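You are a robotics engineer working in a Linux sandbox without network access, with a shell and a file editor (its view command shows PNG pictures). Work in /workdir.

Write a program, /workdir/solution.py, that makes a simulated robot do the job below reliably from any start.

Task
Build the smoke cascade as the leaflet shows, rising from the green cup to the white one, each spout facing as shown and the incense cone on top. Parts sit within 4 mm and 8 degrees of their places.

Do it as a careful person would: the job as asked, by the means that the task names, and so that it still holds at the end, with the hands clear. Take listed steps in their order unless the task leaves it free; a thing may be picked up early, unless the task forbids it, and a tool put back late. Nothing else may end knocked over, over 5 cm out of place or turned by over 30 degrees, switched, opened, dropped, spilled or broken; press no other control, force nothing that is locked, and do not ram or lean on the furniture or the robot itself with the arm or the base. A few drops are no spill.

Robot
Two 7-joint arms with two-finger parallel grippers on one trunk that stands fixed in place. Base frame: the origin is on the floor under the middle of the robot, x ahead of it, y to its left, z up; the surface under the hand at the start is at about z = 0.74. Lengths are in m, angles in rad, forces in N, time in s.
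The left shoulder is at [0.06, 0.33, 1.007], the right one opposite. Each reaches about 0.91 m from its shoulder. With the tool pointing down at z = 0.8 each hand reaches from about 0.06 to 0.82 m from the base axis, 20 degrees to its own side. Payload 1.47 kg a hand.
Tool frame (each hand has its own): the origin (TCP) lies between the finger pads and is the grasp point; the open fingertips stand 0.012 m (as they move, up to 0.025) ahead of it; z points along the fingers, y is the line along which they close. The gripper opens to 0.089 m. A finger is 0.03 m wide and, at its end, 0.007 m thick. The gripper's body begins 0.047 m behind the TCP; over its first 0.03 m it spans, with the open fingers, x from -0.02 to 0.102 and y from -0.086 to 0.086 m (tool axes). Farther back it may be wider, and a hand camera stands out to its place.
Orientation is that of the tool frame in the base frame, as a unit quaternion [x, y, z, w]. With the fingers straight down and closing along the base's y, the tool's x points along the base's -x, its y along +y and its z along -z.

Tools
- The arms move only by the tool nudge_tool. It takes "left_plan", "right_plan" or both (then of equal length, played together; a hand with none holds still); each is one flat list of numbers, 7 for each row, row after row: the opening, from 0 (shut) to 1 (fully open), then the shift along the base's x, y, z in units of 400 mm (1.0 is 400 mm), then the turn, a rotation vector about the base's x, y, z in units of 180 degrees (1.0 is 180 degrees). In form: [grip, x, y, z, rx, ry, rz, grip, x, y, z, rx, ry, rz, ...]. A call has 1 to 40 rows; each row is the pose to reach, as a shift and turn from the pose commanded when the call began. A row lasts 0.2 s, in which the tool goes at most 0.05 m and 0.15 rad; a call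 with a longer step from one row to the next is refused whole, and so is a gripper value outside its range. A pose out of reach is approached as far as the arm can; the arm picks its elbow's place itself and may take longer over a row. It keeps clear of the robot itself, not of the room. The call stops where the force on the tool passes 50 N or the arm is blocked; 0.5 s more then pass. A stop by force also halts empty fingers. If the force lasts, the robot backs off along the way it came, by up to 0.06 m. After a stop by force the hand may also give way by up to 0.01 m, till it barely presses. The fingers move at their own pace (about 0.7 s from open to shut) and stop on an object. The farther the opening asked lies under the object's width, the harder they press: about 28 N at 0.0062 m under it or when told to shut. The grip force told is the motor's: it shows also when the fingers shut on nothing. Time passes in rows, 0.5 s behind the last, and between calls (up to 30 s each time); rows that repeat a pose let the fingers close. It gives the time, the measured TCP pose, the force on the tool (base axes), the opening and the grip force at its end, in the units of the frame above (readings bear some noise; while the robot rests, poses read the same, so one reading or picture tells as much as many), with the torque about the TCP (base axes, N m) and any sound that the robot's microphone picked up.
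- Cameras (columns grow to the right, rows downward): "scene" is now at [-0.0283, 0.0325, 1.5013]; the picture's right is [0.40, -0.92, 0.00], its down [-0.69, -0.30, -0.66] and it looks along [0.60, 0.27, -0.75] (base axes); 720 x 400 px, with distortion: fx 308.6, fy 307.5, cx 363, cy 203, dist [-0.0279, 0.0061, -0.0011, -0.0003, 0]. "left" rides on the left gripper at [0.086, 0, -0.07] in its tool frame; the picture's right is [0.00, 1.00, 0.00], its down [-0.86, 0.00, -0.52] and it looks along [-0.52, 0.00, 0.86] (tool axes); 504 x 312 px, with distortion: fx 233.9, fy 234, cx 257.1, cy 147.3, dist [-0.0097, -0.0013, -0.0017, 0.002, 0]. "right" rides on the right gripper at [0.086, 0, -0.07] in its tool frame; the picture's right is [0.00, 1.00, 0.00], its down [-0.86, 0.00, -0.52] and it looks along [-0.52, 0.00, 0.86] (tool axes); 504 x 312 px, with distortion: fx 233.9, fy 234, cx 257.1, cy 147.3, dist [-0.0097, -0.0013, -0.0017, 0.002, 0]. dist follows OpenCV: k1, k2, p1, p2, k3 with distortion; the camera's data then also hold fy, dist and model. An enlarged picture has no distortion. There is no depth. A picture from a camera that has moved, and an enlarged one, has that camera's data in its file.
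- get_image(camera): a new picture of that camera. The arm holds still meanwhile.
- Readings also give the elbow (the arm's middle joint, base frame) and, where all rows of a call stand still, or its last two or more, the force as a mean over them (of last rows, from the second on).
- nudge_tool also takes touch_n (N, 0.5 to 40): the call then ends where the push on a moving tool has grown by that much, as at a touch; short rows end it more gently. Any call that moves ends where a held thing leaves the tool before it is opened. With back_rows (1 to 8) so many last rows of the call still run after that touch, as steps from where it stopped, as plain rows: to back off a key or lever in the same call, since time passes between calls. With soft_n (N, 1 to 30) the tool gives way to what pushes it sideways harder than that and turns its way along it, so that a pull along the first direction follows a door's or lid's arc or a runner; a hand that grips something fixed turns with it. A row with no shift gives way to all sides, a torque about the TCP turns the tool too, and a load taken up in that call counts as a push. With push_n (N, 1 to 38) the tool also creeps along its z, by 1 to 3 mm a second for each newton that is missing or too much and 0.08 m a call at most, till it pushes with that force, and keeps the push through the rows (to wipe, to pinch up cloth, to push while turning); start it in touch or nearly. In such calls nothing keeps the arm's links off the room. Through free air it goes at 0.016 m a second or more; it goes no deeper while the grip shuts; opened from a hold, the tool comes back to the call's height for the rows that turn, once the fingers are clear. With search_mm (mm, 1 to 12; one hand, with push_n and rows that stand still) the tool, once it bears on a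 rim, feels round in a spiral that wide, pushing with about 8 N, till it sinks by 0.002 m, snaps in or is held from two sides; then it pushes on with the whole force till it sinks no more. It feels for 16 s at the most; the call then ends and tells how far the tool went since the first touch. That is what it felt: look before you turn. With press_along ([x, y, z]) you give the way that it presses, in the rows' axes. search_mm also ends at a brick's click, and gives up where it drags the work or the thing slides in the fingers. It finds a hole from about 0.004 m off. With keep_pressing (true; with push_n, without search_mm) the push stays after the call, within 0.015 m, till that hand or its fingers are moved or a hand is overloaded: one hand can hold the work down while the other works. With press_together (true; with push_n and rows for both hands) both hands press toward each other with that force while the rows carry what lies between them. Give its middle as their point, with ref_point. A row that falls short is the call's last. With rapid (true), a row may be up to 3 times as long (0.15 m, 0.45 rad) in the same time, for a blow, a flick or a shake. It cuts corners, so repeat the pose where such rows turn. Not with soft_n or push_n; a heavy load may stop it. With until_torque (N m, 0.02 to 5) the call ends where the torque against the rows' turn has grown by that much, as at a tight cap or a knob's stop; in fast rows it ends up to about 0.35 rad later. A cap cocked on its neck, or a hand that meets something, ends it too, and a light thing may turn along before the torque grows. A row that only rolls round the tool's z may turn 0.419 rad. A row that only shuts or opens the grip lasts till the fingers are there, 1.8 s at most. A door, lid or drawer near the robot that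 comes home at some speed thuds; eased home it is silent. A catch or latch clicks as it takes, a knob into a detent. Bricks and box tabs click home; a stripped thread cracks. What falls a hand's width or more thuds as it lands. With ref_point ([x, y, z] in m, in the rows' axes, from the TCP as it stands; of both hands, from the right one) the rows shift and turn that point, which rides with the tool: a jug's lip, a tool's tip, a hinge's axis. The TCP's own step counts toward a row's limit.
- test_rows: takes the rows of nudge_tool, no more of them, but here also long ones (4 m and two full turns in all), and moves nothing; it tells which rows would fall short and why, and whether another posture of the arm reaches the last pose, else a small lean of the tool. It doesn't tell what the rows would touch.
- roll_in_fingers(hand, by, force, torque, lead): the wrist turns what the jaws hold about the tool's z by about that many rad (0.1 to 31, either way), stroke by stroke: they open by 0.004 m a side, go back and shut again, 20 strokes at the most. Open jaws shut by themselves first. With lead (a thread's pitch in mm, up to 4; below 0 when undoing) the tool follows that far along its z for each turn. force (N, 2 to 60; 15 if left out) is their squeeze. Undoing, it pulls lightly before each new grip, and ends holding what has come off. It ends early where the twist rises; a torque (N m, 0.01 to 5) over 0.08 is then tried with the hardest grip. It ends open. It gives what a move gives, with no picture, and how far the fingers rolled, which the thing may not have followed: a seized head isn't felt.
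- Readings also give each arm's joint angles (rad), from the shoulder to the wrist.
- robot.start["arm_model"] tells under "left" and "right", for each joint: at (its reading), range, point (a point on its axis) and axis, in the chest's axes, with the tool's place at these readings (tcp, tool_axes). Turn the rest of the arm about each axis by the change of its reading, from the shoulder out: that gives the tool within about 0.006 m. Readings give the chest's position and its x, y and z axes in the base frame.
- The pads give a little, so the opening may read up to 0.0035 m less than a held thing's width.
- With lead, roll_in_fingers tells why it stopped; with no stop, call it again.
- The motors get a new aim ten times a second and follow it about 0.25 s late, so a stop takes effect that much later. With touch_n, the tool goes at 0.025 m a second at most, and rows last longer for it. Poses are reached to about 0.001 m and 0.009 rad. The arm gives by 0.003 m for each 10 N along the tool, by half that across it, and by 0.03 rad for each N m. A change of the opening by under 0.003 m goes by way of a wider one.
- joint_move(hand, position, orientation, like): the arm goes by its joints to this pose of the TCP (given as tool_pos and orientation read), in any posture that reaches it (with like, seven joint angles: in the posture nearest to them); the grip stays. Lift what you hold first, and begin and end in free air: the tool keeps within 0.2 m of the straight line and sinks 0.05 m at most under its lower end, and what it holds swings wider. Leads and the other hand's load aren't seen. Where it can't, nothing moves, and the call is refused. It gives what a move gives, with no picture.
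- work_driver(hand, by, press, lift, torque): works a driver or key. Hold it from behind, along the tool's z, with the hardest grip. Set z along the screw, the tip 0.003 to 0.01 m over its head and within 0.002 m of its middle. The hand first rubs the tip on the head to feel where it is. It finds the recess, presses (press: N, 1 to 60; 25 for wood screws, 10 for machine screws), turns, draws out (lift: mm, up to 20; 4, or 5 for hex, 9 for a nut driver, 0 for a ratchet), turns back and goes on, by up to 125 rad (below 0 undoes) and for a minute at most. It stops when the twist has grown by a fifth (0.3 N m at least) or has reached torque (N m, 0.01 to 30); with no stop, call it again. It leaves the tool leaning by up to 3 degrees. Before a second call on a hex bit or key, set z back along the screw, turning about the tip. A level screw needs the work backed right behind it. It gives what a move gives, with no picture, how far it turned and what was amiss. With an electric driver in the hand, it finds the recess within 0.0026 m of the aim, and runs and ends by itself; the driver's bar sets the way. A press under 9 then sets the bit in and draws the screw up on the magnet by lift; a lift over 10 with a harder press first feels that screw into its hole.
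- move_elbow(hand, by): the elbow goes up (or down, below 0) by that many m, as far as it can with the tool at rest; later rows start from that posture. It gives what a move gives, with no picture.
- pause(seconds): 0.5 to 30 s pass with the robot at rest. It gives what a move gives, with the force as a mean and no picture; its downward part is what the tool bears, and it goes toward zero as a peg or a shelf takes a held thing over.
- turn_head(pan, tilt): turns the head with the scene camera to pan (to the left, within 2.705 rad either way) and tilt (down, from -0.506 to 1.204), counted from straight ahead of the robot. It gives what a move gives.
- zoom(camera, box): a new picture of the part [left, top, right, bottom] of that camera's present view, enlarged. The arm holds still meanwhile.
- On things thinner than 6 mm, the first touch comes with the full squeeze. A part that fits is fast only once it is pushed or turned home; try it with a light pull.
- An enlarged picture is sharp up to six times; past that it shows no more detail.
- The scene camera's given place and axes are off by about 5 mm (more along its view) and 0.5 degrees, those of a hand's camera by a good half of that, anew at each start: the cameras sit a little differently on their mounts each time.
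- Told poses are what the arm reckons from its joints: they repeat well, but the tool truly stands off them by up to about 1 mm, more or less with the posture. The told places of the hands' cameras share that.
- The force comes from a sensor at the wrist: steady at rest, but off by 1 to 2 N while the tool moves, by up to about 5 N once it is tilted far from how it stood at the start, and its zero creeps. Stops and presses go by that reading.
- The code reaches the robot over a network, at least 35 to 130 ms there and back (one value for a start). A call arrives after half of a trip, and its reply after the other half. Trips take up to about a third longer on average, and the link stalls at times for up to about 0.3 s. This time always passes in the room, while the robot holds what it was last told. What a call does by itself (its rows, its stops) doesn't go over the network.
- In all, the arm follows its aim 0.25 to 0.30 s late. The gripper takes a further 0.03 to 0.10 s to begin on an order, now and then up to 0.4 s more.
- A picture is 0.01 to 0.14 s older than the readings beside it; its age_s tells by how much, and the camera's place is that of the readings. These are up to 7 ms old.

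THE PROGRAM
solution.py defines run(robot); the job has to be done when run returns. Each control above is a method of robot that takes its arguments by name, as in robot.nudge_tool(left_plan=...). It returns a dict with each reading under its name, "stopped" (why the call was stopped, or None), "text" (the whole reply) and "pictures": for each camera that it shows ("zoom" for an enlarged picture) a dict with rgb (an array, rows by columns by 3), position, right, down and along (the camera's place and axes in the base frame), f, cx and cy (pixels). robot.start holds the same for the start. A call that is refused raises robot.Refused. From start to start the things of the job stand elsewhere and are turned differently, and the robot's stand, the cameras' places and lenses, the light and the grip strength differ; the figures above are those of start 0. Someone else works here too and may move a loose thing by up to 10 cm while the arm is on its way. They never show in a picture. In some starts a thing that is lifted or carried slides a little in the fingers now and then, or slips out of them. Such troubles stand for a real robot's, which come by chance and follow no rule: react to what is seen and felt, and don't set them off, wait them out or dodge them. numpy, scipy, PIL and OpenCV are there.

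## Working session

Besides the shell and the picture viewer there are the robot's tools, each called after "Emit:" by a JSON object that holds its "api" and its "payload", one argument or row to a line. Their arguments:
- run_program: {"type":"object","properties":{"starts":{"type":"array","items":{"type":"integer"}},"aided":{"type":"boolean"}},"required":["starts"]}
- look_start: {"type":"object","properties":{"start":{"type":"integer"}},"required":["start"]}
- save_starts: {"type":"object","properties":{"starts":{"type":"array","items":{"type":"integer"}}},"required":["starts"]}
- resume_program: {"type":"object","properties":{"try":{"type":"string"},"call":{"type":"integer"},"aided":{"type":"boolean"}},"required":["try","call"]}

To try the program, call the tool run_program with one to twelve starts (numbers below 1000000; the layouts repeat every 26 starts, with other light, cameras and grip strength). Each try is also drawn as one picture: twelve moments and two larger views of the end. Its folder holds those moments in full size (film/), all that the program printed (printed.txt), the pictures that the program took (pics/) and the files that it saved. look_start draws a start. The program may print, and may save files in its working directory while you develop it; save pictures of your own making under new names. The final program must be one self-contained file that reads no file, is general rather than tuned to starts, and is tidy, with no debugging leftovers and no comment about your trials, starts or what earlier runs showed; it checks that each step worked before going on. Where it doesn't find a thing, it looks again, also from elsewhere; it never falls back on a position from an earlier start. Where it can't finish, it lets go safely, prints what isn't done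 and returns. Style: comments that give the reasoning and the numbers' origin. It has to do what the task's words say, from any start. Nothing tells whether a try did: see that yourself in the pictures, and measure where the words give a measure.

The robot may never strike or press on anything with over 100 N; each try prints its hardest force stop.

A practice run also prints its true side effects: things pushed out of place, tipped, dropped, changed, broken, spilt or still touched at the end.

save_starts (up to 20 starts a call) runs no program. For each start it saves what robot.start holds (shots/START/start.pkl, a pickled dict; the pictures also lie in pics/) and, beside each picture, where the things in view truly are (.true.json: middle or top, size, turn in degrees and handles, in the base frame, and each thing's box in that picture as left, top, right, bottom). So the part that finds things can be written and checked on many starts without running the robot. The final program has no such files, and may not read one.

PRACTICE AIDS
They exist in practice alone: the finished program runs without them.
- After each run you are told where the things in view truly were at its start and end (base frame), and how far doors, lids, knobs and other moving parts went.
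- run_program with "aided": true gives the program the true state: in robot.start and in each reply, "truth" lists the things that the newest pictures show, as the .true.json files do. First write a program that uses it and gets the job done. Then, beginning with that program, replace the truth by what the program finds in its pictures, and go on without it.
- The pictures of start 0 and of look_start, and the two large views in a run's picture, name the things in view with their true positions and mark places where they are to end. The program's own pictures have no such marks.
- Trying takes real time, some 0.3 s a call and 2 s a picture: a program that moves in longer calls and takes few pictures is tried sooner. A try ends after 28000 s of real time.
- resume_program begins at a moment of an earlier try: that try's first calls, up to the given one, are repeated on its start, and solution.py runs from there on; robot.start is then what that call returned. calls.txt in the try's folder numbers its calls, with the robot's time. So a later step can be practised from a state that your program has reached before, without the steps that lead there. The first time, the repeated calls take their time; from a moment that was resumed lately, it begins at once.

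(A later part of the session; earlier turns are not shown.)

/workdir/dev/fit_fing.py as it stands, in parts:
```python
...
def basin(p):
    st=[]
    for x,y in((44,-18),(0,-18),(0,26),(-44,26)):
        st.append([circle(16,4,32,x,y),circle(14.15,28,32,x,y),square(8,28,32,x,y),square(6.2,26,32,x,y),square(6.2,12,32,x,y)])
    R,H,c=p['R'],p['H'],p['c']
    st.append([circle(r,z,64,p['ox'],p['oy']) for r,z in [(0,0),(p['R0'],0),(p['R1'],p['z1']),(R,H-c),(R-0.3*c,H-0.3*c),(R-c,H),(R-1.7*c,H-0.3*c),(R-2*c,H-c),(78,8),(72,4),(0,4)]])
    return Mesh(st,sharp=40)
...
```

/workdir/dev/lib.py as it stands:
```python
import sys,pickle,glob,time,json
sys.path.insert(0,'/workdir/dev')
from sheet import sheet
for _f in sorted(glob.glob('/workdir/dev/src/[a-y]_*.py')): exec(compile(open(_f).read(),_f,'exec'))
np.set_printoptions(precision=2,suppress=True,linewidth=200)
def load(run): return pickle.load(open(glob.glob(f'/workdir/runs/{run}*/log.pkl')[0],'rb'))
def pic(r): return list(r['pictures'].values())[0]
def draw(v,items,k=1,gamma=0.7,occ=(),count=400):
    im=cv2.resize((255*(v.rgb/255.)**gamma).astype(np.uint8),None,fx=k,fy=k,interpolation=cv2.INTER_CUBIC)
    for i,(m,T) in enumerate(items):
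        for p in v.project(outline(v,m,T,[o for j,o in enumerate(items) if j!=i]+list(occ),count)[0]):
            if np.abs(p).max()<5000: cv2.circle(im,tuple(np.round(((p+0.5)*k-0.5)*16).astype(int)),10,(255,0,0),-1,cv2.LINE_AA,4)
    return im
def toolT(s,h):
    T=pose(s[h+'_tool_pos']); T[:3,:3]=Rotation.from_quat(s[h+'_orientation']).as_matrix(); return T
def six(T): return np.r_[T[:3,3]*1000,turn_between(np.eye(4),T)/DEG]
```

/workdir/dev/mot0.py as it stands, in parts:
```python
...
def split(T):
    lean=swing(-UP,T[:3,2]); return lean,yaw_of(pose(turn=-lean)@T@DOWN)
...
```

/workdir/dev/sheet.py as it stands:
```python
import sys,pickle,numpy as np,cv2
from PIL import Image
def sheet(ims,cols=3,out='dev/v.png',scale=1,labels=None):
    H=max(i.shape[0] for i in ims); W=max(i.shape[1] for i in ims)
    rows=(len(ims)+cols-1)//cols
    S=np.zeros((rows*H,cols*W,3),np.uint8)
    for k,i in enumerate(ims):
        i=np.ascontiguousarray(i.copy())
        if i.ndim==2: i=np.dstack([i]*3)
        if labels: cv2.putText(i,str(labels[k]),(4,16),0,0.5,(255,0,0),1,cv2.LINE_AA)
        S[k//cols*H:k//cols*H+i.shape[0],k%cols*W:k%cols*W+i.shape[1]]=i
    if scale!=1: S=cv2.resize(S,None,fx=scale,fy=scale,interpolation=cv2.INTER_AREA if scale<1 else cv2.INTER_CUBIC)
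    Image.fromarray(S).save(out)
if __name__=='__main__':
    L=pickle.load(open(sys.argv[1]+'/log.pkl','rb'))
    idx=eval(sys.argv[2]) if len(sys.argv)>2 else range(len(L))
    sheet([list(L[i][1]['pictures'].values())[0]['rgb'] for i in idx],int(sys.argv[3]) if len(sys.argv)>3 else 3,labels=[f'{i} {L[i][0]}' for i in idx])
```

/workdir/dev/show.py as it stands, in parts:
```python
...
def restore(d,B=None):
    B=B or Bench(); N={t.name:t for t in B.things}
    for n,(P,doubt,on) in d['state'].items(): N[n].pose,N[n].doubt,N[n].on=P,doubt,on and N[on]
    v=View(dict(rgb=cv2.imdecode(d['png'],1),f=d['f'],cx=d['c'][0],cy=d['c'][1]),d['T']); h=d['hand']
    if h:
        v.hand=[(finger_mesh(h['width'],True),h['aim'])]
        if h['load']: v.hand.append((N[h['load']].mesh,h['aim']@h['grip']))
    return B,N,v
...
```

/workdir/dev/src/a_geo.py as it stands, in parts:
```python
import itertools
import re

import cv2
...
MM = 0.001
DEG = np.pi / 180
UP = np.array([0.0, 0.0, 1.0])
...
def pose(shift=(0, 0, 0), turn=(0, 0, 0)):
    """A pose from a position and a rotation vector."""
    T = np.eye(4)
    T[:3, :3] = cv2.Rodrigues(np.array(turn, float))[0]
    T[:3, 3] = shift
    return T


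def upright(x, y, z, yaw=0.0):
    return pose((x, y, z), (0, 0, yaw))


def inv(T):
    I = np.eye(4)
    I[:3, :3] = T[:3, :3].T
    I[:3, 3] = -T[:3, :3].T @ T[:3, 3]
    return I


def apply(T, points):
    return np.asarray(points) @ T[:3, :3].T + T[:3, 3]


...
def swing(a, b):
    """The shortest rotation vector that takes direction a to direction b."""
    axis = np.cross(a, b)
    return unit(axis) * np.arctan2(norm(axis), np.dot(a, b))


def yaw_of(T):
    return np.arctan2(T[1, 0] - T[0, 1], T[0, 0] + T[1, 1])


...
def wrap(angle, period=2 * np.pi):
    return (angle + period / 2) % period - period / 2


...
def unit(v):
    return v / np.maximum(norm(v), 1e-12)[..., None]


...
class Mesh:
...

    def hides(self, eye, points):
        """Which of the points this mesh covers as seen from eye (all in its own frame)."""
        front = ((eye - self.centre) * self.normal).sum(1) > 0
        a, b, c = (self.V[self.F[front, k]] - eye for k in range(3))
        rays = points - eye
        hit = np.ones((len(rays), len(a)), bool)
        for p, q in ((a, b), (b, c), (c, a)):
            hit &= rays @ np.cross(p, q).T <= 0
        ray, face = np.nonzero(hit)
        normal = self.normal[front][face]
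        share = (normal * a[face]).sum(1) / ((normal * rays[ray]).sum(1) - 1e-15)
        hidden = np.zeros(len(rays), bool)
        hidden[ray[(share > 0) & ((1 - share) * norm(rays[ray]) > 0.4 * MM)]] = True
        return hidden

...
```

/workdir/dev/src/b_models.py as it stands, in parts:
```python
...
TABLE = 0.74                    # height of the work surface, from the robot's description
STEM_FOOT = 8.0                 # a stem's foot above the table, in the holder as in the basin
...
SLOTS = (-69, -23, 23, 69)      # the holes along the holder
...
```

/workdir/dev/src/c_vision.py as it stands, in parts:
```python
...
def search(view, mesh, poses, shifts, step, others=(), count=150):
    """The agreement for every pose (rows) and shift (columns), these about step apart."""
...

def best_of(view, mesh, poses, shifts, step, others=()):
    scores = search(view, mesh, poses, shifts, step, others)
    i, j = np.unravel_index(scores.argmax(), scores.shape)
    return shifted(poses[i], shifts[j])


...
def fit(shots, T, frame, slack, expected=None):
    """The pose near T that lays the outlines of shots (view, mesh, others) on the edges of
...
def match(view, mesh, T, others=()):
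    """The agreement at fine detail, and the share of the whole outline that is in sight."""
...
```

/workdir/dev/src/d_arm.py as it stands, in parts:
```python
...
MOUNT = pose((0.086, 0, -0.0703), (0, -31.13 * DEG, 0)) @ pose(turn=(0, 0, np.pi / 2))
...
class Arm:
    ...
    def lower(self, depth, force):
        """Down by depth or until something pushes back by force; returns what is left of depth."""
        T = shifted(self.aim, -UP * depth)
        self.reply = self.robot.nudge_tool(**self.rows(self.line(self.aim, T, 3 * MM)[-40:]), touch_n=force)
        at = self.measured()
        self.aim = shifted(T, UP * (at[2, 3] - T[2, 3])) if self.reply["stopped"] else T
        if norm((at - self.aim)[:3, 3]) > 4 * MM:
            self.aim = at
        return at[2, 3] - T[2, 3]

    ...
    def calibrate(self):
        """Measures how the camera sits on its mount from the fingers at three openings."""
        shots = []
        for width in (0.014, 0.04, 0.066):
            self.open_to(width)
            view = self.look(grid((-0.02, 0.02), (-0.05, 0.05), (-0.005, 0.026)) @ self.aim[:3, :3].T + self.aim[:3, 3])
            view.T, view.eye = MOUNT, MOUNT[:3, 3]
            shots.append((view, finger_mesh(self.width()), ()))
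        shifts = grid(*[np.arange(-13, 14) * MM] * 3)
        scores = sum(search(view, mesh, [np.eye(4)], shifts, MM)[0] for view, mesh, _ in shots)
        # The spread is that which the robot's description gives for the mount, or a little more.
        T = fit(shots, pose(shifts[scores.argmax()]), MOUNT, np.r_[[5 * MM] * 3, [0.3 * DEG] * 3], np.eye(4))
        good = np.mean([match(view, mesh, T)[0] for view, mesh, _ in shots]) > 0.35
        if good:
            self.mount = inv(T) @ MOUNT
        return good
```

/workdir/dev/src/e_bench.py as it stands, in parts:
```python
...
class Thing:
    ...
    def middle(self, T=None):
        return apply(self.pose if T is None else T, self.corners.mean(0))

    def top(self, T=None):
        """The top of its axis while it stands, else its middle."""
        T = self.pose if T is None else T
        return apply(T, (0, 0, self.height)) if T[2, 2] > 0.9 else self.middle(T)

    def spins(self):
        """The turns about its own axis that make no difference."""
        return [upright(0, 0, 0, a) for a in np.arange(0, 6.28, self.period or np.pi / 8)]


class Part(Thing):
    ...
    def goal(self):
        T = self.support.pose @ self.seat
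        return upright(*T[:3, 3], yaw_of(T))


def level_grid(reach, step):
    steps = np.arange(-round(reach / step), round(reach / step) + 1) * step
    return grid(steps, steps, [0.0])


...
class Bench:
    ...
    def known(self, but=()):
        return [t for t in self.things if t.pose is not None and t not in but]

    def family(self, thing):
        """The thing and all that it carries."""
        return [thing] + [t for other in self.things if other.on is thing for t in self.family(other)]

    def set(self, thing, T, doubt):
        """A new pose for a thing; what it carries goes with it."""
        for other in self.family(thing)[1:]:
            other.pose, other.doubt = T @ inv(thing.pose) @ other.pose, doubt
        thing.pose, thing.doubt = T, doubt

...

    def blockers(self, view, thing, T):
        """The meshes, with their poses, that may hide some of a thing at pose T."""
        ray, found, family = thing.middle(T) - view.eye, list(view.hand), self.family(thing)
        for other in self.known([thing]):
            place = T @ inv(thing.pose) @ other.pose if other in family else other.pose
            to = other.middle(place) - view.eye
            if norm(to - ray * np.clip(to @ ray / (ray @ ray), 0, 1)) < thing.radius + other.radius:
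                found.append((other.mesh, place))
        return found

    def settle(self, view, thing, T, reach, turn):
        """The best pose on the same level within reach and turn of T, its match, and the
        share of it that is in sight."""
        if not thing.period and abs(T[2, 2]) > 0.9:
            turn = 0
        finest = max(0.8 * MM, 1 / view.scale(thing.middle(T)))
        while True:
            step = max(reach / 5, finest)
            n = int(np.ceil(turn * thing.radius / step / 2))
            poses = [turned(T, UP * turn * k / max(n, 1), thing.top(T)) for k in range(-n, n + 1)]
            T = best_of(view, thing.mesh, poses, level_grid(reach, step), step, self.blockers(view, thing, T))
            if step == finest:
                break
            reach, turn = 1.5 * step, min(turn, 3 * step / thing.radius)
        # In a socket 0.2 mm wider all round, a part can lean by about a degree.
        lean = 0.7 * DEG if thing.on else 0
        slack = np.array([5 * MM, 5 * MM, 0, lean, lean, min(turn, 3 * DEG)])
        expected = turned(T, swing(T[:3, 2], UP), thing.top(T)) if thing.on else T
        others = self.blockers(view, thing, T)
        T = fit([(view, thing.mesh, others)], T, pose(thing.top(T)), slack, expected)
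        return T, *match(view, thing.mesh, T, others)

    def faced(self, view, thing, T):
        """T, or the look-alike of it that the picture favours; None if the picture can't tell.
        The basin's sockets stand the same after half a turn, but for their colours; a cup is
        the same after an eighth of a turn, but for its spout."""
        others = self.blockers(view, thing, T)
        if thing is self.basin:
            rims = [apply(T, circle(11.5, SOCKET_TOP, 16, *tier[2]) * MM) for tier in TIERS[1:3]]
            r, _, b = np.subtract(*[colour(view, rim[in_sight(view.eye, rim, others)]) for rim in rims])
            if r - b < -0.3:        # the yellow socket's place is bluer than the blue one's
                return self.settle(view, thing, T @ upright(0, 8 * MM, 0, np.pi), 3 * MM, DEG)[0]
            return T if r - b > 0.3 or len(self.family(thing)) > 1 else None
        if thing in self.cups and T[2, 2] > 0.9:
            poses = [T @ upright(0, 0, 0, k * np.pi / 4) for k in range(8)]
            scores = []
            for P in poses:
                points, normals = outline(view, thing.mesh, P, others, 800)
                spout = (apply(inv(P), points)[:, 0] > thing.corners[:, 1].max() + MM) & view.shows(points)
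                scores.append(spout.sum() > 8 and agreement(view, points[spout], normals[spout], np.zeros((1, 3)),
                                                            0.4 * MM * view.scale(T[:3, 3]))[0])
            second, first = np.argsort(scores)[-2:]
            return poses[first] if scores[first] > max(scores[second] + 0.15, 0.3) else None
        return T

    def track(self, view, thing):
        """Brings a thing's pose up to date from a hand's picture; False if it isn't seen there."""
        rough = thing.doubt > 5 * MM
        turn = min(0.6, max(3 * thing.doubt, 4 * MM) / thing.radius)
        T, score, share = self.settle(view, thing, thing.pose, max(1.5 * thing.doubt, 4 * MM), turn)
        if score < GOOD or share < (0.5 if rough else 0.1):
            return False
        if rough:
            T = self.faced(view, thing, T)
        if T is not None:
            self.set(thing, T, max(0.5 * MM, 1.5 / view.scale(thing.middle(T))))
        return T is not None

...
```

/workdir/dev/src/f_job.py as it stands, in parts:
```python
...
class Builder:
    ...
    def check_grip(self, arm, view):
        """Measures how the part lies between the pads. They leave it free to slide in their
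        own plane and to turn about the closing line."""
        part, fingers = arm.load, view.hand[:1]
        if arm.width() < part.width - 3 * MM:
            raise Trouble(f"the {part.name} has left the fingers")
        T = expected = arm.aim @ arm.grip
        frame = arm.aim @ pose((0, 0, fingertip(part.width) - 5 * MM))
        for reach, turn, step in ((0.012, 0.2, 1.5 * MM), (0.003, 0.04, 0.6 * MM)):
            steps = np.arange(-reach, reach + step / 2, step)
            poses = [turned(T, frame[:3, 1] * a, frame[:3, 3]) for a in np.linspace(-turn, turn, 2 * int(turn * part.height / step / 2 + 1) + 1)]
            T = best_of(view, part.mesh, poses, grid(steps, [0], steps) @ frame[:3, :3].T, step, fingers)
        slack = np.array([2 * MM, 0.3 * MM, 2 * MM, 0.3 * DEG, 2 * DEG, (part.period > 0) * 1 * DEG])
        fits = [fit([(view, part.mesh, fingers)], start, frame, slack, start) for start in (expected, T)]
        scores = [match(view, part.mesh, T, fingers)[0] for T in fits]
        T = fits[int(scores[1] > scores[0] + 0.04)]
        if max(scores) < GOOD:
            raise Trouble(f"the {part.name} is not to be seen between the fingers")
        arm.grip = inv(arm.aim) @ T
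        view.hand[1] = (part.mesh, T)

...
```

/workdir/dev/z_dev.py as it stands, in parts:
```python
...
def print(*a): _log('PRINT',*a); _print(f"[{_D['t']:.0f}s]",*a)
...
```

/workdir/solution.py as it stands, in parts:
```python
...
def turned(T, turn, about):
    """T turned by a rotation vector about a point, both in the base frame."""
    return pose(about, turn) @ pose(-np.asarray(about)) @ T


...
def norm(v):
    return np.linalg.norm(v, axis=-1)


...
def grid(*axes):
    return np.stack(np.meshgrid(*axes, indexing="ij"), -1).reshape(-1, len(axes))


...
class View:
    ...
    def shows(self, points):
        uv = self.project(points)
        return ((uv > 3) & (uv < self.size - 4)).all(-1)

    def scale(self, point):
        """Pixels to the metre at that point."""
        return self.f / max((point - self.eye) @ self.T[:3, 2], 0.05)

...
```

View /workdir/start0/pics/000_scene.png

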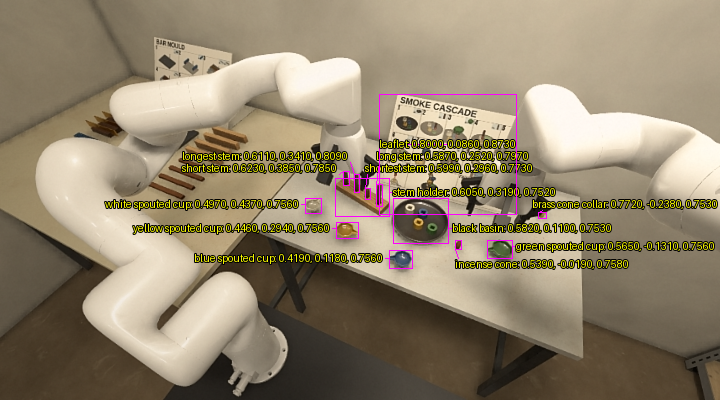

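```bash
cd /workdir/dev; python3 show.py 013 17:24 ; cut -c1-200 ../runs/013_start26/dev.txt | head -48; cat ../runs/013_start26/calls.txt | sed -n 60,85p | cut -c1-200
```

```text
   4.8 #6 calib left True [ 0.6  0.2 -0.1  0.   0.5  0. ]
  18.4 #14 calib right True [-0.6  1.1 -5.4  0.   0.  -0.2]
  27.9 #19 v0 find basin True 0.6s err [-3.8  1.9  1. ] -0.3 truetilt 0
  30.0 #26 v1 find leaflet True 0.5s 
  30.0 #26 v5 find stem holder True 1.6s 
  30.0 #26 v5 find green cup True 1.1s err [-4.   4.9  0.1] 1.3 truetilt 0
  30.0 #26 v5 find yellow cup True 0.7s err [0.6 0.2 0.1] -0.7 truetilt 0
  30.0 #26 v5 find blue cup True 0.7s err [-2.2 -0.3  0.1] -5.9 truetilt 0
  30.0 #26 v5 find white cup True 1.0s err [-0.3 -1.8  0.1] 0.5 truetilt 0
  30.0 #26 v5 find collar True 0.5s err [-7.   4.1  0.6] 0.0 truetilt 0
  30.0 #26 v5 find incense cone True 0.5s err [-1.1  2.8  0.3] -0.0 truetilt 0
  41.6 #28 v6 track basin True m0.79 sh1.00 d[ 2.2 -1.7] [-0.  -0.   0.2] err [-1.5  0.2  1. ] -0.1 truetilt 0
  41.6 #28 v7 track incense cone True m0.90 sh1.00 d[-1.4 -3.6] [-0.  0.  0.] err [-2.5 -0.8  0.3] -0.0 truetilt 0
  46.8 #30 v8 track leaflet True m0.70 sh0.69 d[ 6.3 -5. ] [-0.  -0.   0.3] 
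  46.8 #30 v9 track collar True m0.78 sh1.00 d[ 9.9 -5.9] [ 0.  0. -0.] err [ 2.9 -1.8  0.6] 0.0 truetilt 0
  49.7 #32 v10 track stem holder True m0.84 sh0.83 d[1.9 1.1] [ 0.  -0.   0.4] err [1.5 0.7 0. ] -0.0 truetilt 0
  49.7 #32 PLAN shortest stem left tilt0 post[181.2   1.8] stop None 0.0s
  53.6 #35 v11 track shortest stem True m0.75 sh0.54 d[-1.3 -0.1] [ 0.9 -0.3  0.2] err [0.4 1.8 0. ] 0.2 truetilt 0
  57.3 #37 lower 25.0 left -0.1 F[0.4, 0.0, 0.0]  J[ 0.3  0.5 -0.2  1.9  0.2  0.8 -1.9] roll 1.8
  64.6 #42 v12 grip shortest stem w11.9 m0.78 foot(tool)[-1.6 -0.2  0. ] [ 0.6 -1.3  0.2] err [0.  1.6 0.2] -0.4 truetilt 0
  64.6 #42 v13 track basin True m0.77 sh0.46 d[1.7 0.3] [0.  0.  0.1] err [0.1 0.5 1. ] -0.0 truetilt 0
  68.8 #45 lower 29.0 left 20.1 F[0.5, 0.3, 0.1] touch J[ 0.6  0.5 -0.1  1.8  0.1  0.8 -1.2] roll 1.1
  70.9 #46 lower 20.1 left 4.5 F[-1.9, 1.9, 7.2]  J[ 0.6  0.5 -0.1  1.8  0.1  0.8 -1.2] roll 1.1
  74.2 #49 v14 track shortest stem True m0.71 sh0.75 d[-0.   1.3] [-1.7 -0.1  0.2] err [0.6 1.6 0. ] 0.2 truetilt 0
  77.3 #51 v15 track green cup True m0.82 sh1.00 d[ 6.2 -4.8] [ 0. -0. -1.] err [2.3 0.1 0.2] 0.4 truetilt 0
  77.3 #51 PLAN green cup right tilt0 post[179.    1.1] stop None 0.0s
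  88.0 #54 v16 track green cup True m0.77 sh0.81 d[-4.2  0.6] [0.  0.  0.1] err [-1.9  0.7  0.2] 0.5 truetilt 0
  91.8 #56 lower 25.0 left 0.2 F[-0.1, -0.3, 0.4]  J[-0.2  0.6  0.7  1.9 -0.5  0.8  1.4] roll 1.1
  99.7 #62 v17 grip green cup w55.6 m0.72 foot(tool)[-0.3 -0.1 -0.2] [ 0.  -0.1  0.6] err [-1.1 -0.6  0. ] -0.3 truetilt 0
  99.7 #62 v18 track shortest stem True m0.51 sh0.65 d[-0.7 -2.5] [ 1.6 -0.2  8.1] err [ 0.1 -0.1  0. ] 8.3 truetilt 0
 104.1 #65 lower 21.0 left 14.7 F[0.0, -0.5, 0.8] touch J[ 0.1  0.9  0.8  1.4 -0.7  1.2  0.5] roll 0.2
 106.4 #68 v19 grip green cup w55.6 m0.69 foot(tool)[-2.3 -0.2  1.7] [ 0.1 -2.6 -0.2] err [-2.1 -1.1 -1. ] 0.7 truetilt 1
 106.4 #68 v20 track shortest stem True m0.48 sh0.64 d[-0.9  0.2] [-0.1  0.1  1.6] err [-0.8 -0.   0. ] 9.9 truetilt 0
 110.7 #71 lower 21.0 left 13.0 F[-0.1, -0.5, 0.8] touch J[ 0.1  0.9  0.8  1.4 -0.7  1.1  0.5] roll 0.1
 112.5 #72 lower 13.0 left 11.8 F[-0.1, 0.2, -0.3] touch J[ 0.1  0.9  0.8  1.4 -0.7  1.1  0.5] roll 0.1
 115.1 #75 v21 grip green cup w55.3 m0.70 foot(tool)[-2.2  0.2 -0.1] [-0.2 -2.8 -0.6] err [-3.1 -1.2 -3.1] 0.5 truetilt 2
 115.1 #75 v22 track shortest stem True m0.49 sh0.66 d[-0.3 -0. ] [-0.2  0.1 -1.5] err [-1.1 -0.1  0. ] 8.4 truetilt 0
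 119.3 #78 lower 21.0 left 13.1 F[0.2, 0.1, 0.4] touch J[ 0.1  0.8  0.8  1.5 -0.7  1.   0.6] roll 0.2
 121.0 #79 lower 13.1 left 6.4 F[1.9, 0.5, 7.5]  J[ 0.1  0.8  0.8  1.5 -0.7  1.   0.6] roll 0.2
 124.3 #81 MOVEFAIL [ 565.    68.5  873.4 -172.6  -44.2   -8.7] [ 562.5   67.2  867.1 -173.   -44.1   -8.2] [0.075, 0.787, 0.836, 1.478, -0.668, 1.072, 0.543] (np.float64(0.09629523264513473), np.floa
 124.3 #81 PRINT Trying again: the right arm: it fell short.
 124.3 #81 PLAN green cup right tilt0 post[82.8  0.2] stop None 0.0s
 126.6 #84 v23 track green cup False m-0.04 sh1.00 d[1.8 4.7] [-0.1 -0.   2.9] err [-66.8  -0.2  30.2] -157.7 truetilt 164
 128.4 #86 v24 track basin True m0.83 sh0.84 d[-2.5 -2.1] [-0.   0.  -0.1] err [-2.3 -0.6  1. ] -0.1 truetilt 0
 130.3 #88 v25 track green cup False m0.03 sh1.00 d[4.5 3.8] [-0.   0.1 -1.9] err [-66.7  -2.8  30.2] -162.6 truetilt 164
 134.5 #90 v26 track green cup False m0.16 sh1.00 d[0.8 4.3] [-0.3  0.2  4.1] err [-70.4  -2.8  30.2] -156.6 truetilt 164
 141.9 #97 v26 find green cup True 1.2s err [-17.9  -0.6 -15.9] -171.3 truetilt 164
 148.1 #99 v27 track green cup False m0.37 sh1.00 d[12.  -1.6] [ 0.  0. 27.] err [ -5.5  -4.7 -15.9] -144.3 truetilt 164
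60 98.6 s nudge_tool
61 99.7 s nudge_tool
62 99.8 s zoom
63 101.2 s nudge_tool
64 102.3 s nudge_tool
65 104.1 s nudge_tool
66 105.3 s nudge_tool
67 106.4 s nudge_tool
68 106.5 s zoom
69 107.8 s nudge_tool
70 108.8 s nudge_tool
71 110.7 s nudge_tool
72 112.5 s nudge_tool
73 114.0 s nudge_tool
74 115.1 s nudge_tool
75 115.2 s zoom
76 116.4 s nudge_tool
77 117.5 s nudge_tool
78 119.3 s nudge_tool
79 121.0 s nudge_tool
80 122.6 s nudge_tool
81 124.3 s nudge_tool
82 125.4 s nudge_tool
83 126.6 s nudge_tool
84 126.7 s zoom
85 128.4 s nudge_tool
```

View /workdir/dev/v.png

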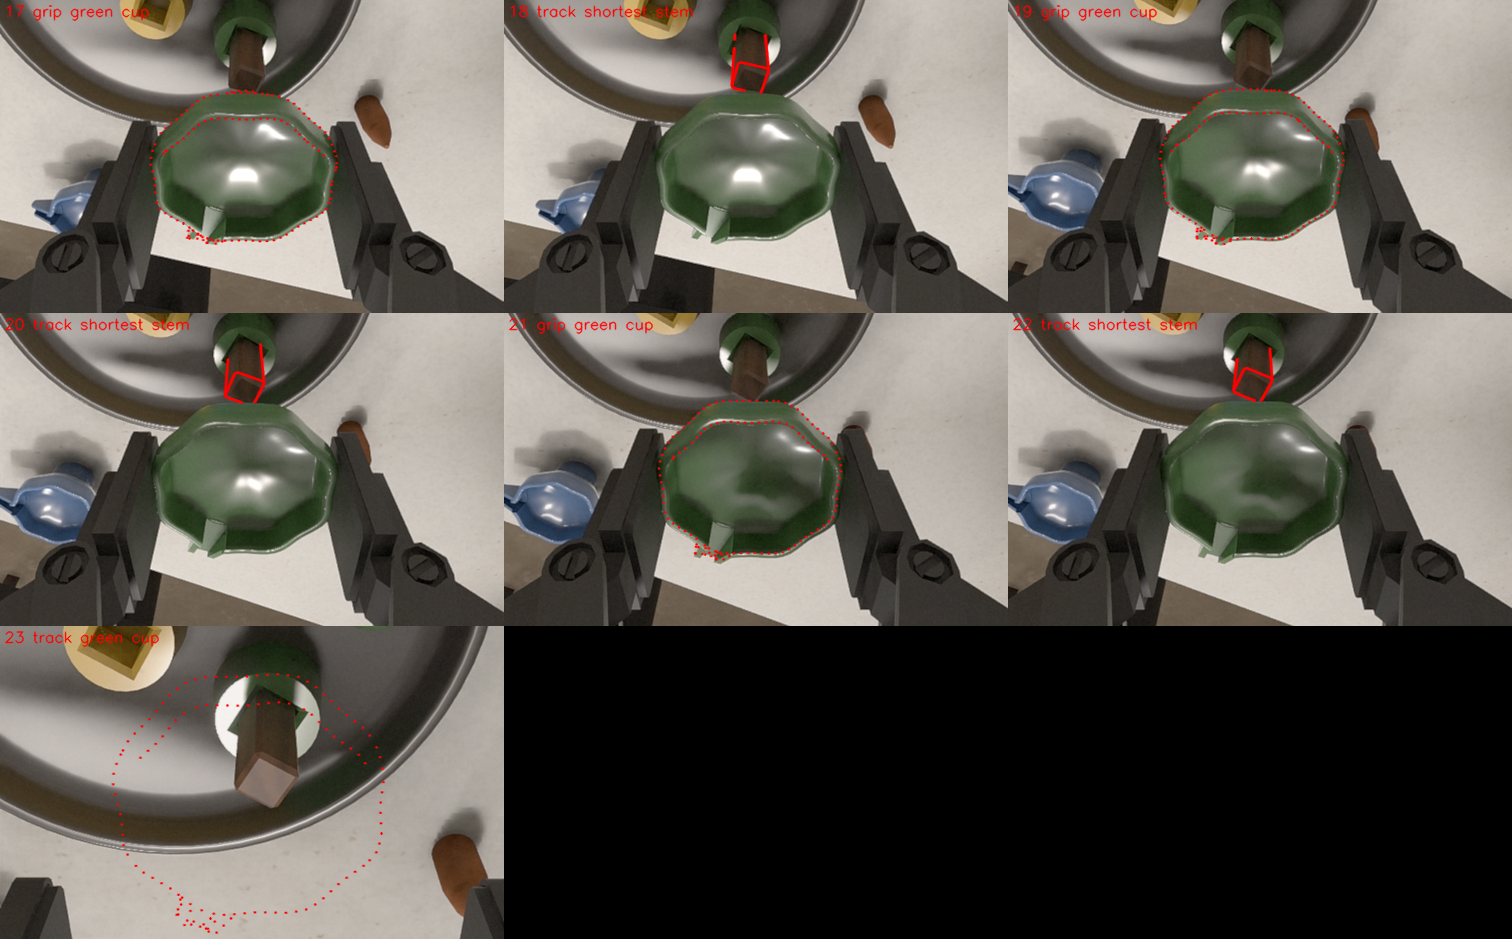

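```bash
cd /workdir/dev; cat > q.py <<'E'
from lib import *
L=load('013')
for i in range(76,84):
    n,kw,r=L['calls'][i]
    print(i+1,n,r['time'],r['stopped'],np.array(r['right_tool_pos'])*1000,r['right_width'],r['right_wrist_force'],r['right_ft_torque'],r['right_gripper_force'],len(kw.get('right_plan',[]))//7)
    print('    ',[l for l in r['text'].split('\n') if ':' not in l[:25]])
print(L['calls'][80][2]['text'][:1500])
print(L['calls'][80][1])
for d in L['vis'][17:24]: print([ (x['name'],x['centre'],x['yaw'],x['tilt']) for x in d['truth'] if 'green' in x['name'] or 'shortest' in x['name'] or 'basin' in x['name']])
E
python3 q.py
```

```text
77 nudge_tool 117.5 None [563.2  67.1 842.4] 0.0553 [0.1, 0.0, -0.3] [-0.01, 0.03, -0.01] 15.7 2
     ["right joints allow a turn about the tool's z of: [3.316, -3.84]"]
78 nudge_tool 119.3 stopped in row 6 (right hand): the force on the tool changed by as much as was asked; the commanded pose now lies on the row's line, as far along as the tool got [564.   67.8 835.2] 0.0553 [0.2, 0.1, 0.4] [-0.01, 0.04, -0.02] 16.6 8
     ["right joints allow a turn about the tool's z of: [3.316, -3.84]", "stopped in row 6 (right hand): the force on the tool changed by as much as was asked; the commanded pose now lies on the row's line, as far along as the tool got"]
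79 nudge_tool 121.0 None [565.5  68.7 828.5] 0.0549 [1.9, 0.5, 7.5] [0.02, 0.06, -0.05] 14.9 5
     ["right joints allow a turn about the tool's z of: [3.316, -3.84]"]
80 nudge_tool 122.6 None [565.6  68.5 828.4] 0.0612 [0.0, 0.1, 0.4] [-0.03, 0.02, -0.02] 0.1 2
     ["right joints allow a turn about the tool's z of: [3.316, -3.84]"]
81 nudge_tool 124.3 None [563.   67.4 867.2] 0.0612 [0.4, -0.1, -0.2] [0.01, 0.06, -0.02] 0.1 5
     ["right joints allow a turn about the tool's z of: [2.793, -3.665]"]
82 nudge_tool 125.4 None [563.   67.3 867.1] 0.0651 [0.3, 0.1, 0.2] [-0.02, 0.05, -0.02] 0.1 2
     ["right joints allow a turn about the tool's z of: [2.793, -3.665]"]
83 nudge_tool 126.6 None [561.5  66.  869.9] 0.0651 [0.2, -0.4, 0.1] [0.06, 0.03, -0.01] 0.1 2
     ["right joints allow a turn about the tool's z of: [2.793, -3.665]"]Traceback (most recent call last):
  File "/workdir/dev/q.py", line 5, in <module>
    print(i+1,n,r['time'],r['stopped'],np.array(r['right_tool_pos'])*1000,r['right_width'],r['right_wrist_force'],r['right_ft_torque'],r['right_gripper_force'],len(kw.get('right_plan',[]))//7)
                ~^^^^^^^^
KeyError: 'time'
```

```bash
cd /workdir/dev; cat > q.py <<'E'
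from lib import *
L=load('013')
for i in range(59,83):
    n,kw,r=L['calls'][i]
    if n!='nudge_tool': continue
    p=np.array(kw['right_plan']).reshape(-1,7)
    print(i+1,r['time'],'S' if r['stopped'] else '-',np.array(r['right_tool_pos'])*1000,p[-1,1:4]*400,r['right_joint angles'],np.array(r['right_elbow'])*1000,r['right_wrist_force'])
for d in L['vis'][17:24]: print([ (x['name'][:6],x['centre'],x['yaw'],x['tilt']) for x in d['truth'] if 'green' in x['name'] or 'shortest' in x['name'] or 'basin' in x['name']])
s=pickle.load(open('/workdir/shots/0/start.pkl','rb'))
print(json.dumps(s['arm_model']['right'])[:1800])
print(L['calls'][78][2]['text'][:1200])
E
python3 q.py
```

```text
60 98.6 - [551.8  64.3 874.2] [-14.23 198.98  50.01] [0.087, 0.833, 0.881, 1.386, -0.653, 1.229, 0.661] [ 295.  -269.  1179.1] [0.2, -0.3, -0.7]
61 99.7 - [552.   63.7 849.2] [  0.   0. -25.] [0.091, 0.857, 0.857, 1.415, -0.67, 1.176, 0.672] [ 299. -268. 1173.] [0.2, 0.0, -0.2]
63 101.2 - [563.  67. 846.] [10.56  2.68 -3.88] [0.105, 0.897, 0.862, 1.361, -0.698, 1.192, 0.515] [ 305.1 -264.  1163.1] [0.0, -0.1, -0.2]
64 102.3 - [562.9  67.  841.6] [ 0.  0. -4.] [0.106, 0.902, 0.857, 1.365, -0.7, 1.183, 0.517] [ 305.  -264.  1162.1] [-0.1, -0.4, 0.1]
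65 104.1 S [563.   67.6 835. ] [  0.   0. -21.] [0.112, 0.909, 0.846, 1.368, -0.703, 1.171, 0.518] [ 307.  -263.2 1159.9] [0.0, -0.5, 0.8]
66 105.3 - [562.9  67.  849.1] [ 0.    0.   14.32] [0.11, 0.888, 0.855, 1.36, -0.688, 1.194, 0.511] [ 303.1 -263.  1165. ] [0.1, 0.1, -0.4]
67 106.4 - [552.5  61.4 849.4] [-10.46  -5.89   0.  ] [0.077, 0.852, 0.867, 1.431, -0.679, 1.168, 0.524] [ 299.1 -271.  1174. ] [0.1, -0.4, -0.3]
69 107.8 - [561.8  66.  846.9] [ 9.91  4.94 -2.59] [0.073, 0.86, 0.862, 1.435, -0.7, 1.119, 0.508] [ 300.9 -272.  1172.1] [0.1, 0.0, 0.1]
70 108.8 - [562.   65.6 842.5] [ 0.  0. -4.] [0.073, 0.866, 0.859, 1.44, -0.703, 1.11, 0.508] [ 302.2 -272.  1170.8] [0.0, -0.3, -0.3]
71 110.7 S [562.4  66.3 834.8] [  0.   0. -21.] [0.082, 0.876, 0.846, 1.44, -0.707, 1.096, 0.511] [ 303.  -271.  1168.2] [-0.1, -0.5, 0.8]
72 112.5 S [563.   67.  833.6] [  0.     0.   -12.99] [0.086, 0.874, 0.84, 1.442, -0.705, 1.087, 0.511] [ 303.1 -270.  1167.9] [-0.1, 0.2, -0.3]
73 114.0 - [562.3  66.  850.5] [ 0.    0.   17.21] [0.079, 0.846, 0.852, 1.438, -0.686, 1.114, 0.501] [ 298.9 -272.1 1175. ] [0.1, 0.0, -0.4]
74 115.1 - [551.7  59.7 851.5] [-10.31  -6.14   0.  ] [0.045, 0.81, 0.864, 1.508, -0.677, 1.086, 0.513] [ 293.8 -280.2 1185. ] [0.4, 0.0, -0.3]
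76 116.4 - [563.4  67.  846.6] [11.63  7.46 -4.44] [0.066, 0.822, 0.838, 1.497, -0.705, 1.035, 0.559] [ 295.2 -275.  1181. ] [-0.1, 0.3, -0.5]
77 117.5 - [563.2  67.1 842.4] [ 0.  0. -4.] [0.07, 0.827, 0.833, 1.499, -0.709, 1.028, 0.562] [ 295.9 -274.8 1179. ] [0.1, 0.0, -0.3]
78 119.3 S [564.   67.8 835.2] [  0.   0. -21.] [0.077, 0.838, 0.822, 1.497, -0.712, 1.016, 0.562] [ 297.9 -273.  1176. ] [0.2, 0.1, 0.4]
79 121.0 - [565.5  68.7 828.5] [  0.     0.   -13.14] [0.08, 0.846, 0.812, 1.504, -0.723, 0.993, 0.571] [ 298.8 -273.  1174.1] [1.9, 0.5, 7.5]
80 122.6 - [565.6  68.5 828.4] [0. 0. 0.] [0.08, 0.843, 0.81, 1.506, -0.721, 0.99, 0.571] [ 299. -273. 1175.] [0.0, 0.1, 0.4]
81 124.3 - [563.   67.4 867.2] [ 0.  0. 45.] [0.075, 0.787, 0.836, 1.478, -0.668, 1.072, 0.543] [ 289.  -274.1 1189.2] [0.4, -0.1, -0.2]
82 125.4 - [563.   67.3 867.1] [0. 0. 0.] [0.075, 0.789, 0.836, 1.478, -0.668, 1.072, 0.543] [ 289.  -274.1 1189.2] [0.3, 0.1, 0.2]
83 126.6 - [561.5  66.  869.9] [-1.61 -1.19  3.14] [0.124, 0.845, 0.829, 1.344, -0.621, 1.22, 0.487] [ 296.  -262.  1175.1] [0.2, -0.4, 0.1]
[('black ', [0.582, 0.109, 0.753], -92.0, 0), ('shorte', [0.562, 0.066, 0.773], -92.0, 0), ('green ', [0.547, 0.064, 0.826], 178.0, 0)]
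[('black ', [0.582, 0.109, 0.753], -92.0, 0), ('shorte', [0.562, 0.066, 0.773], -92.0, 0), ('green ', [0.547, 0.064, 0.826], 178.0, 0)]
[('black ', [0.582, 0.109, 0.753], -92.0, 0), ('shorte', [0.562, 0.066, 0.773], -92.0, 0), ('green ', [0.547, 0.061, 0.826], -174.0, 1)]
[('black ', [0.582, 0.109, 0.753], -92.0, 0), ('shorte', [0.562, 0.066, 0.773], -92.0, 0), ('green ', [0.547, 0.061, 0.826], -174.0, 1)]
[('black ', [0.582, 0.109, 0.753], -92.0, 0), ('shorte', [0.562, 0.066, 0.773], -92.0, 0), ('green ', [0.547, 0.059, 0.83], -172.0, 2)]
[('black ', [0.582, 0.109, 0.753], -92.0, 0), ('shorte', [0.562, 0.066, 0.773], -92.0, 0), ('green ', [0.547, 0.059, 0.83], -172.0, 2)]
[('black ', [0.582, 0.109, 0.753], -92.0, 0), ('shorte', [0.562, 0.066, 0.773], -92.0, 0), ('green ', [0.624, 0.07, 0.772], -13.0, 164)]
{"at": [0.50265, 0.02793, 0.10071, 1.91306, -0.00297, 1.19974, -2.53719], "range": [[-3.05433, 3.05433], [-2.02458, 2.05949], [-3.05433, 3.05433], [-0.05236, 3.15905], [-3.05433, 3.05433], [-1.65806, 3.10669], [-3.05433, 3.05433]], "point": [[0.06, -0.33, 0.0], [0.06, -0.33, 0.0], [0.0672, -0.3261, 0.2929], [0.1104, -0.2963, 0.2914], [0.3963, -0.0991, 0.2398], [0.3963, -0.0991, 0.2398], [0.4589, -0.0559, 0.1429]], "axis": [[0.0, 0.0, 1.0], [-0.4817, 0.8763, 0.0], [0.0245, 0.0134, 0.9996], [-0.5673, 0.8235, 0.0028], [0.7671, 0.5298, -0.3617], [-0.5682, 0.8229, 0.0001], [0.0008, 0.0006, -1.0]], "slides": [false, false, false, false, false, false, false], "tcp": [0.459, -0.0558, -0.0069], "tool_axes": [[-1.0, 0.0001, -0.0008], [0.0001, 1.0, 0.0006], [0.0008, 0.0006, -1.0]]}
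time: 121.0
left_tool_pos: [0.2597, 0.5213, 1.0886]
left_orientation: [0.929, 0.37, -0.001, 0.001]
left_wrist_force: [0.2, 0.0, 0.0]
left_ft_torque: [-0.01, 0.03, -0.01]
left_width: 0.0178
left_gripper_force: 0.1
left_joint angles: [-0.192, -0.75, -0.363, 2.271, -0.243, 1.587, 0.291]
left_elbow: [-0.1041, 0.317, 1.2551]
right_tool_pos: [0.5655, 0.0687, 0.8285]
right_orientation: [0.968, 0.248, 0.049, -0.014]
right_wrist_force: [1.9, 0.5, 7.5]
right_ft_torque: [0.02, 0.06, -0.05]
right_width: 0.0549
right_gripper_force: 14.9
right_joint angles: [0.08, 0.846, 0.812, 1.504, -0.723, 0.993, 0.571]
right_elbow: [0.2988, -0.273, 1.1741]
right joints allow a turn about the tool's z of: [3.316, -3.84]
chest position: [-0.0001, -0.0001, 1.007]
chest axes: [[1.0, 0.0, 0.0001], [0.0, 1.0, 0.0], [-0.0001, 0.0, 1.0]]
head pan, tilt: [0.194, 0.911]
```

View /workdir/runs/013_start26/film/06_119s.png

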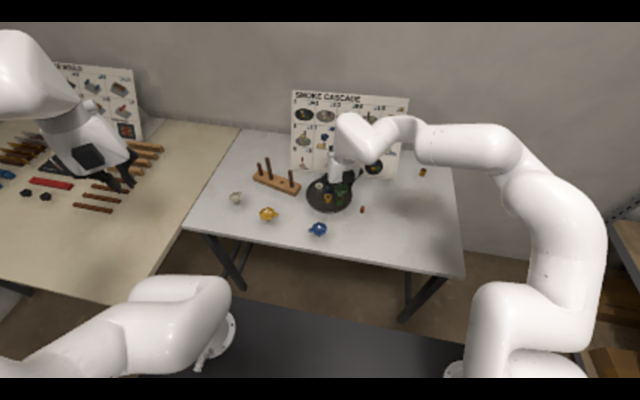

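```bash
cd /workdir/dev; python3 - <<'E'
import re
def sub(f,a,b,n=1):
    s=open(f).read(); assert s.count(a)>=1,(f,a); open(f,'w').write(s.replace(a,b) if n==0 else s.replace(a,b,n))
sub('src/a_geo.py','import itertools\nimport re\n','import copy\nimport itertools\n')
sub('src/a_geo.py','''    def hides(self, eye, points):''','''    def moved(self, T):
        mesh = copy.copy(self)
        mesh.V, mesh.centre, mesh.normal = apply(T, self.V), apply(T, self.centre), self.normal @ T[:3, :3].T
        return mesh

    def hides(self, eye, points):''')
sub('src/c_vision.py','''def best_of(view, mesh, poses, shifts, step, others=()):
    scores = search(view, mesh, poses, shifts, step, others)
''','''def best_of(shots, poses, shifts, step):
    scores = sum(search(view, mesh, poses, shifts, step, others) for view, mesh, others in shots)
''')
sub('src/d_arm.py','''        scores = sum(search(view, mesh, [np.eye(4)], shifts, MM)[0] for view, mesh, _ in shots)
''','''        T = best_of(shots, [np.eye(4)], shifts, MM)
''')
sub('src/d_arm.py','fit(shots, pose(shifts[scores.argmax()]), MOUNT','fit(shots, T, MOUNT')
E
cat > q.py <<'E'
from show import *
L=load('013'); V=L['vis']
for i in (6,10,11,13,14,18,20,22,24):
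    d=V[i]; B,N,v=restore(d); t=N[d['name']]; root=t
    while root.on: root=root.on
    tr=[x for x in d['truth'] if x['name'].endswith(root.name)][0]
    R=d['out'] if t is root else root.pose
    mem=[(m,np.eye(4) if m is root else (m.seat if root is B.basin else upright(min(SLOTS,key=lambda x:abs(x*MM-(inv(root.pose)@m.pose)[0,3]))*MM,0,STEM_FOOT*MM))) for m in B.family(root) if m is root or m in B.stems]
    if i==24: N['green cup'].pose=None
    def shots(R): return [(v,m.mesh.moved(l),v.hand+[(o.mesh,R@k) for o,k in mem if o is not m]) for m,l in mem]
    R=best_of(shots(R),[R],level_grid(4*MM,0.8*MM),0.8*MM)
    tgt=mem[-1][1]@pose((0,0,mem[-1][0].height)) if t is not root else pose((0,0,0.028))
    out=[]
    for z,lean in((0,0),(1.5*MM,0),(1.5*MM,0.4*DEG)):
        T=fit(shots(R),R,R@tgt,np.array([5*MM,5*MM,z,lean,lean,2*DEG]))
        out.append(f"{(apply(T@tgt,(0,0,0))-apply(upright(*tr['centre'][:2],TABLE,tr['yaw']*DEG)@tgt,(0,0,0)))*1000} {swing(UP,T[:3,2])[:2]/DEG} y{wrap(yaw_of(T)-tr['yaw']*DEG,np.pi)/DEG:.1f} m{match(v,mem[0][0].mesh,T,shots(T)[0][2])[0]:.2f}")
    print(i,d['name'][:8],unit(v.T[:3,2]*[1,1,0])[:2],*out,sep=' | ')
E
python3 q.py
```

```text
6 | basin | [-0.93  0.36] | [-1.53  0.18 -0.  ] [-0. -0.] y-0.1 m0.79 | [-1.77  0.32 -0.89] [-0. -0.] y-0.2 m0.79 | [-1.87  0.32 -1.  ] [ 0.03 -0.25] y-0.2 m0.80
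10 | stem hol | [0.7  0.72] | [ 1.13 -0.05  0.  ] [ 0. -0.] y0.0 m0.87 | [ 0.98 -0.13  0.78] [ 0. -0.] y-0.0 m0.89 | [ 1.04 -0.1   1.34] [ 0.15 -0.34] y0.0 m0.91
11 | shortest | [0.24 0.97] | [11.98 44.55  0.  ] [ 0. -0.] y0.0 m0.72 | [11.92 44.24  0.85] [ 0. -0.] y0.0 m0.77 | [11.79 44.19  1.  ] [ 0.35 -0.15] y0.1 m0.84
13 | basin | [0.02 1.  ] | [0.15 0.46 0.  ] [ 0. -0.] y-0.0 m0.77 | [0.14 0.38 0.13] [ 0. -0.] y-0.0 m0.77 | [0.18 0.4  0.16] [0.27 0.2 ] y-0.0 m0.79
14 | shortest | [-0.  1.] | [0.07 0.96 0.  ] [ 0. -0.] y0.0 m0.76 | [0.04 0.35 0.78] [0. 0.] y0.1 m0.76 | [0.05 0.39 0.72] [0.06 0.03] y0.1 m0.76
18 | shortest | [-0.93 -0.36] | [-1.3  -0.49  0.  ] [ 0. -0.] y0.3 m0.85 | [-1.72 -0.63 -0.8 ] [-0. -0.] y-0.1 m0.83 | [-1.69 -0.6  -0.76] [-0.06 -0.07] y0.0 m0.84
20 | shortest | [-0.87 -0.5 ] | [-1.84 -0.37 -0.  ] [ 0. -0.] y-0.9 m0.81 | [-2.1  -0.53 -0.53] [ 0. -0.] y-0.8 m0.81 | [-2.32 -0.71 -1.  ] [0.1  0.09] y-0.9 m0.81
22 | shortest | [-0.86 -0.51] | [-1.47  0.61 -0.  ] [ 0. -0.] y1.1 m0.80 | [-2.54 -0.25 -2.12] [-0. -0.] y1.2 m0.80 | [-2.49 -0.13 -1.97] [-0.31 -0.08] y1.8 m0.79
24 | basin | [-0.92 -0.4 ] | [-2.33 -0.7  -0.  ] [0. 0.] y0.0 m0.83 | [-2.39 -0.92  0.52] [0. 0.] y0.1 m0.83 | [-2.4  -1.02  0.38] [0.51 0.27] y-0.1 m0.83
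```

```bash
cd /workdir/dev; python3 - <<'E'
def sub(f,a,b):
    s=open(f).read(); assert s.count(a)==1,(f,a,s.count(a)); open(f,'w').write(s.replace(a,b))
def between(f,a,b,new):
    s=open(f).read(); i=s.index(a); j=s.index(b,i); open(f,'w').write(s[:i]+new+s[j:])
f='src/e_bench.py'
sub(f,'''    def spins(self):''','''    def base(self):
        """The thing on the table that carries this one, else itself."""
        return self.on.base() if self.on else self

    def spins(self):''')
between(f,'    def blockers(','    def faced(','''    def blockers(self, view, thing, T):
        """The meshes, with their poses, that may hide some of a thing at pose T."""
        ray, found, family = thing.middle(T) - view.eye, list(view.hand), self.family(thing.base())
        for other in self.known([thing]):
            place = T @ inv(thing.pose) @ other.pose if other in family else other.pose
            to = other.middle(place) - view.eye
            if norm(to - ray * np.clip(to @ ray / (ray @ ray), 0, 1)) < thing.radius + other.radius:
                found.append((other.mesh, place))
        return found

    def shots(self, view, thing, T):
        """What fit() needs for a thing at pose T. All that is put together with it counts as
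        one body, so that a dark stem's end is placed by the whole basin."""
        shots = [(view, thing.mesh, self.blockers(view, thing, T))]
        for other in self.family(thing.base()):
            if other is not thing:
                place = inv(thing.pose) @ other.pose
                if view.shows(apply(T @ place, other.skin[::10])).any():
                    shots.append((view, other.mesh.moved(place), self.blockers(view, other, T @ place)))
        return shots

    def settle(self, view, thing, T, reach, turn):
        """The best pose on the same level within reach and turn of T, its match, and the
        share of it that is in sight."""
        base = thing.base()
        if not base.period and abs(T[2, 2]) > 0.9:
            turn = 0
        finest = max(0.8 * MM, 1 / view.scale(thing.middle(T)))
        sure = min(turn / 3, 3 * DEG)
        while True:
            step = max(reach / 5, finest)
            n = int(np.ceil(turn * base.radius / step / 2))
            poses = [turned(T, UP * turn * k / max(n, 1), thing.top(T)) for k in range(-n, n + 1)]
            T = best_of(self.shots(view, thing, T), poses, level_grid(reach, step), step)
            if step == finest:
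                break
            reach, turn = 1.5 * step, min(turn, 3 * step / base.radius)
        # The tool truly stands up to 1 mm off its readings, which shows as the table's height.
        shots = self.shots(view, thing, T)
        T = fit(shots, T, pose(thing.top(T)), np.array([5 * MM, 5 * MM, 0, 0, 0, sure]))
        return T, *match(*shots[0][:2], T, shots[0][2])

''')
sub(f,'''max(3 * thing.doubt, 4 * MM) / thing.radius)''','''max(3 * thing.doubt, 4 * MM) / thing.base().radius)''')
sub(f,'''        """A new pose for a thing; what it carries goes with it."""
        for other in self.family(thing)[1:]:
            other.pose, other.doubt = T @ inv(thing.pose) @ other.pose, doubt
''','''        """A new pose for a thing; all that is put together with it goes along."""
        for other in self.family(thing.base()):
            if other is not thing:
                other.pose, other.doubt = T @ inv(thing.pose) @ other.pose, doubt
''')
sub('src/f_job.py','best_of(view, part.mesh, poses, grid(steps, [0], steps) @ frame[:3, :3].T, step, fingers)','best_of([(view, part.mesh, fingers)], poses, grid(steps, [0], steps) @ frame[:3, :3].T, step)')
sub('src/d_arm.py','''        if norm((at - self.aim)[:3, 3]) > 4 * MM:
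            self.aim = at
''','')
E
cat > mk.sh <<'E'
#!/bin/bash
cd /workdir/dev
if [ "$1" = final ]; then cat src/[a-y]_*.py > ../solution.py; else cat src/[a-y]_*.py z_dev.py $1 > ../solution.py; fi
python3 -m py_compile ../solution.py && wc -l ../solution.py
E
cat > q.py <<'E'
from show import *
V=load('013')['vis']
d=V[18]; B,N,v=restore(d); s=N['shortest stem']; s.pose=s.goal()
t0=time.time(); print(B.track(v,s),time.time()-t0)
c=N['green cup']; G=d['hand']['grip']
print(six(c.goal()),six(d['hand']['aim']@G))
print('home',repr((c.goal()@inv(G)).round(6).tolist()))
E
python3 q.py
```

```text
True 0.15032625198364258
[561.12  65.19 786.     0.     0.   179.55] [551.3   63.05 809.88   0.33   0.44 177.67]
home [[0.923168, 0.384389, 0.002449, 0.561341], [0.384389, -0.923171, 0.000719, 0.065222], [0.002537, 0.000277, -0.999997, 0.825067], [0.0, 0.0, 0.0, 1.0]]
```

```bash
cd /workdir/dev; cat > ed.py <<'E'
def sub(f,a,b):
    f='/workdir/dev/'+f; s=open(f).read(); assert s.count(a)==1,(f,a,s.count(a)); open(f,'w').write(s.replace(a,b))
def between(f,a,b,new):
    f='/workdir/dev/'+f; s=open(f).read(); i=s.index(a); j=s.index(b,i) if b else len(s); open(f,'w').write(s[:i]+new+s[j:])
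E
python3 - <<'E'
from ed import *
f='src/e_bench.py'
sub(f,"        sure = min(turn / 3, 3 * DEG)\n","        expected, slack = T, np.array([reach, reach, 0, 0, 0, turn / 4])\n")
sub(f,"np.array([5 * MM, 5 * MM, 0, 0, 0, sure]))","slack, expected)")
sub(f,"        # The tool truly stands up to 1 mm off its readings, which shows as the table's height.\n","")
E
cat >> q.py <<'E'
d['out']=s.pose; im=draw(v,[(t.mesh,t.pose) for t in B.family(B.basin)],2,occ=v.hand,count=900); cv2.imwrite('v.png',im[...,::-1])
E
python3 q.py
```

```text
True 0.11838889122009277
[561.15  65.16 786.     0.     0.   178.24] [551.3   63.05 809.88   0.33   0.44 177.67]
home [[0.931672, 0.363293, 0.002465, 0.561373], [0.363293, -0.931675, 0.000664, 0.065187], [0.002537, 0.000277, -0.999997, 0.825067], [0.0, 0.0, 0.0, 1.0]]
```

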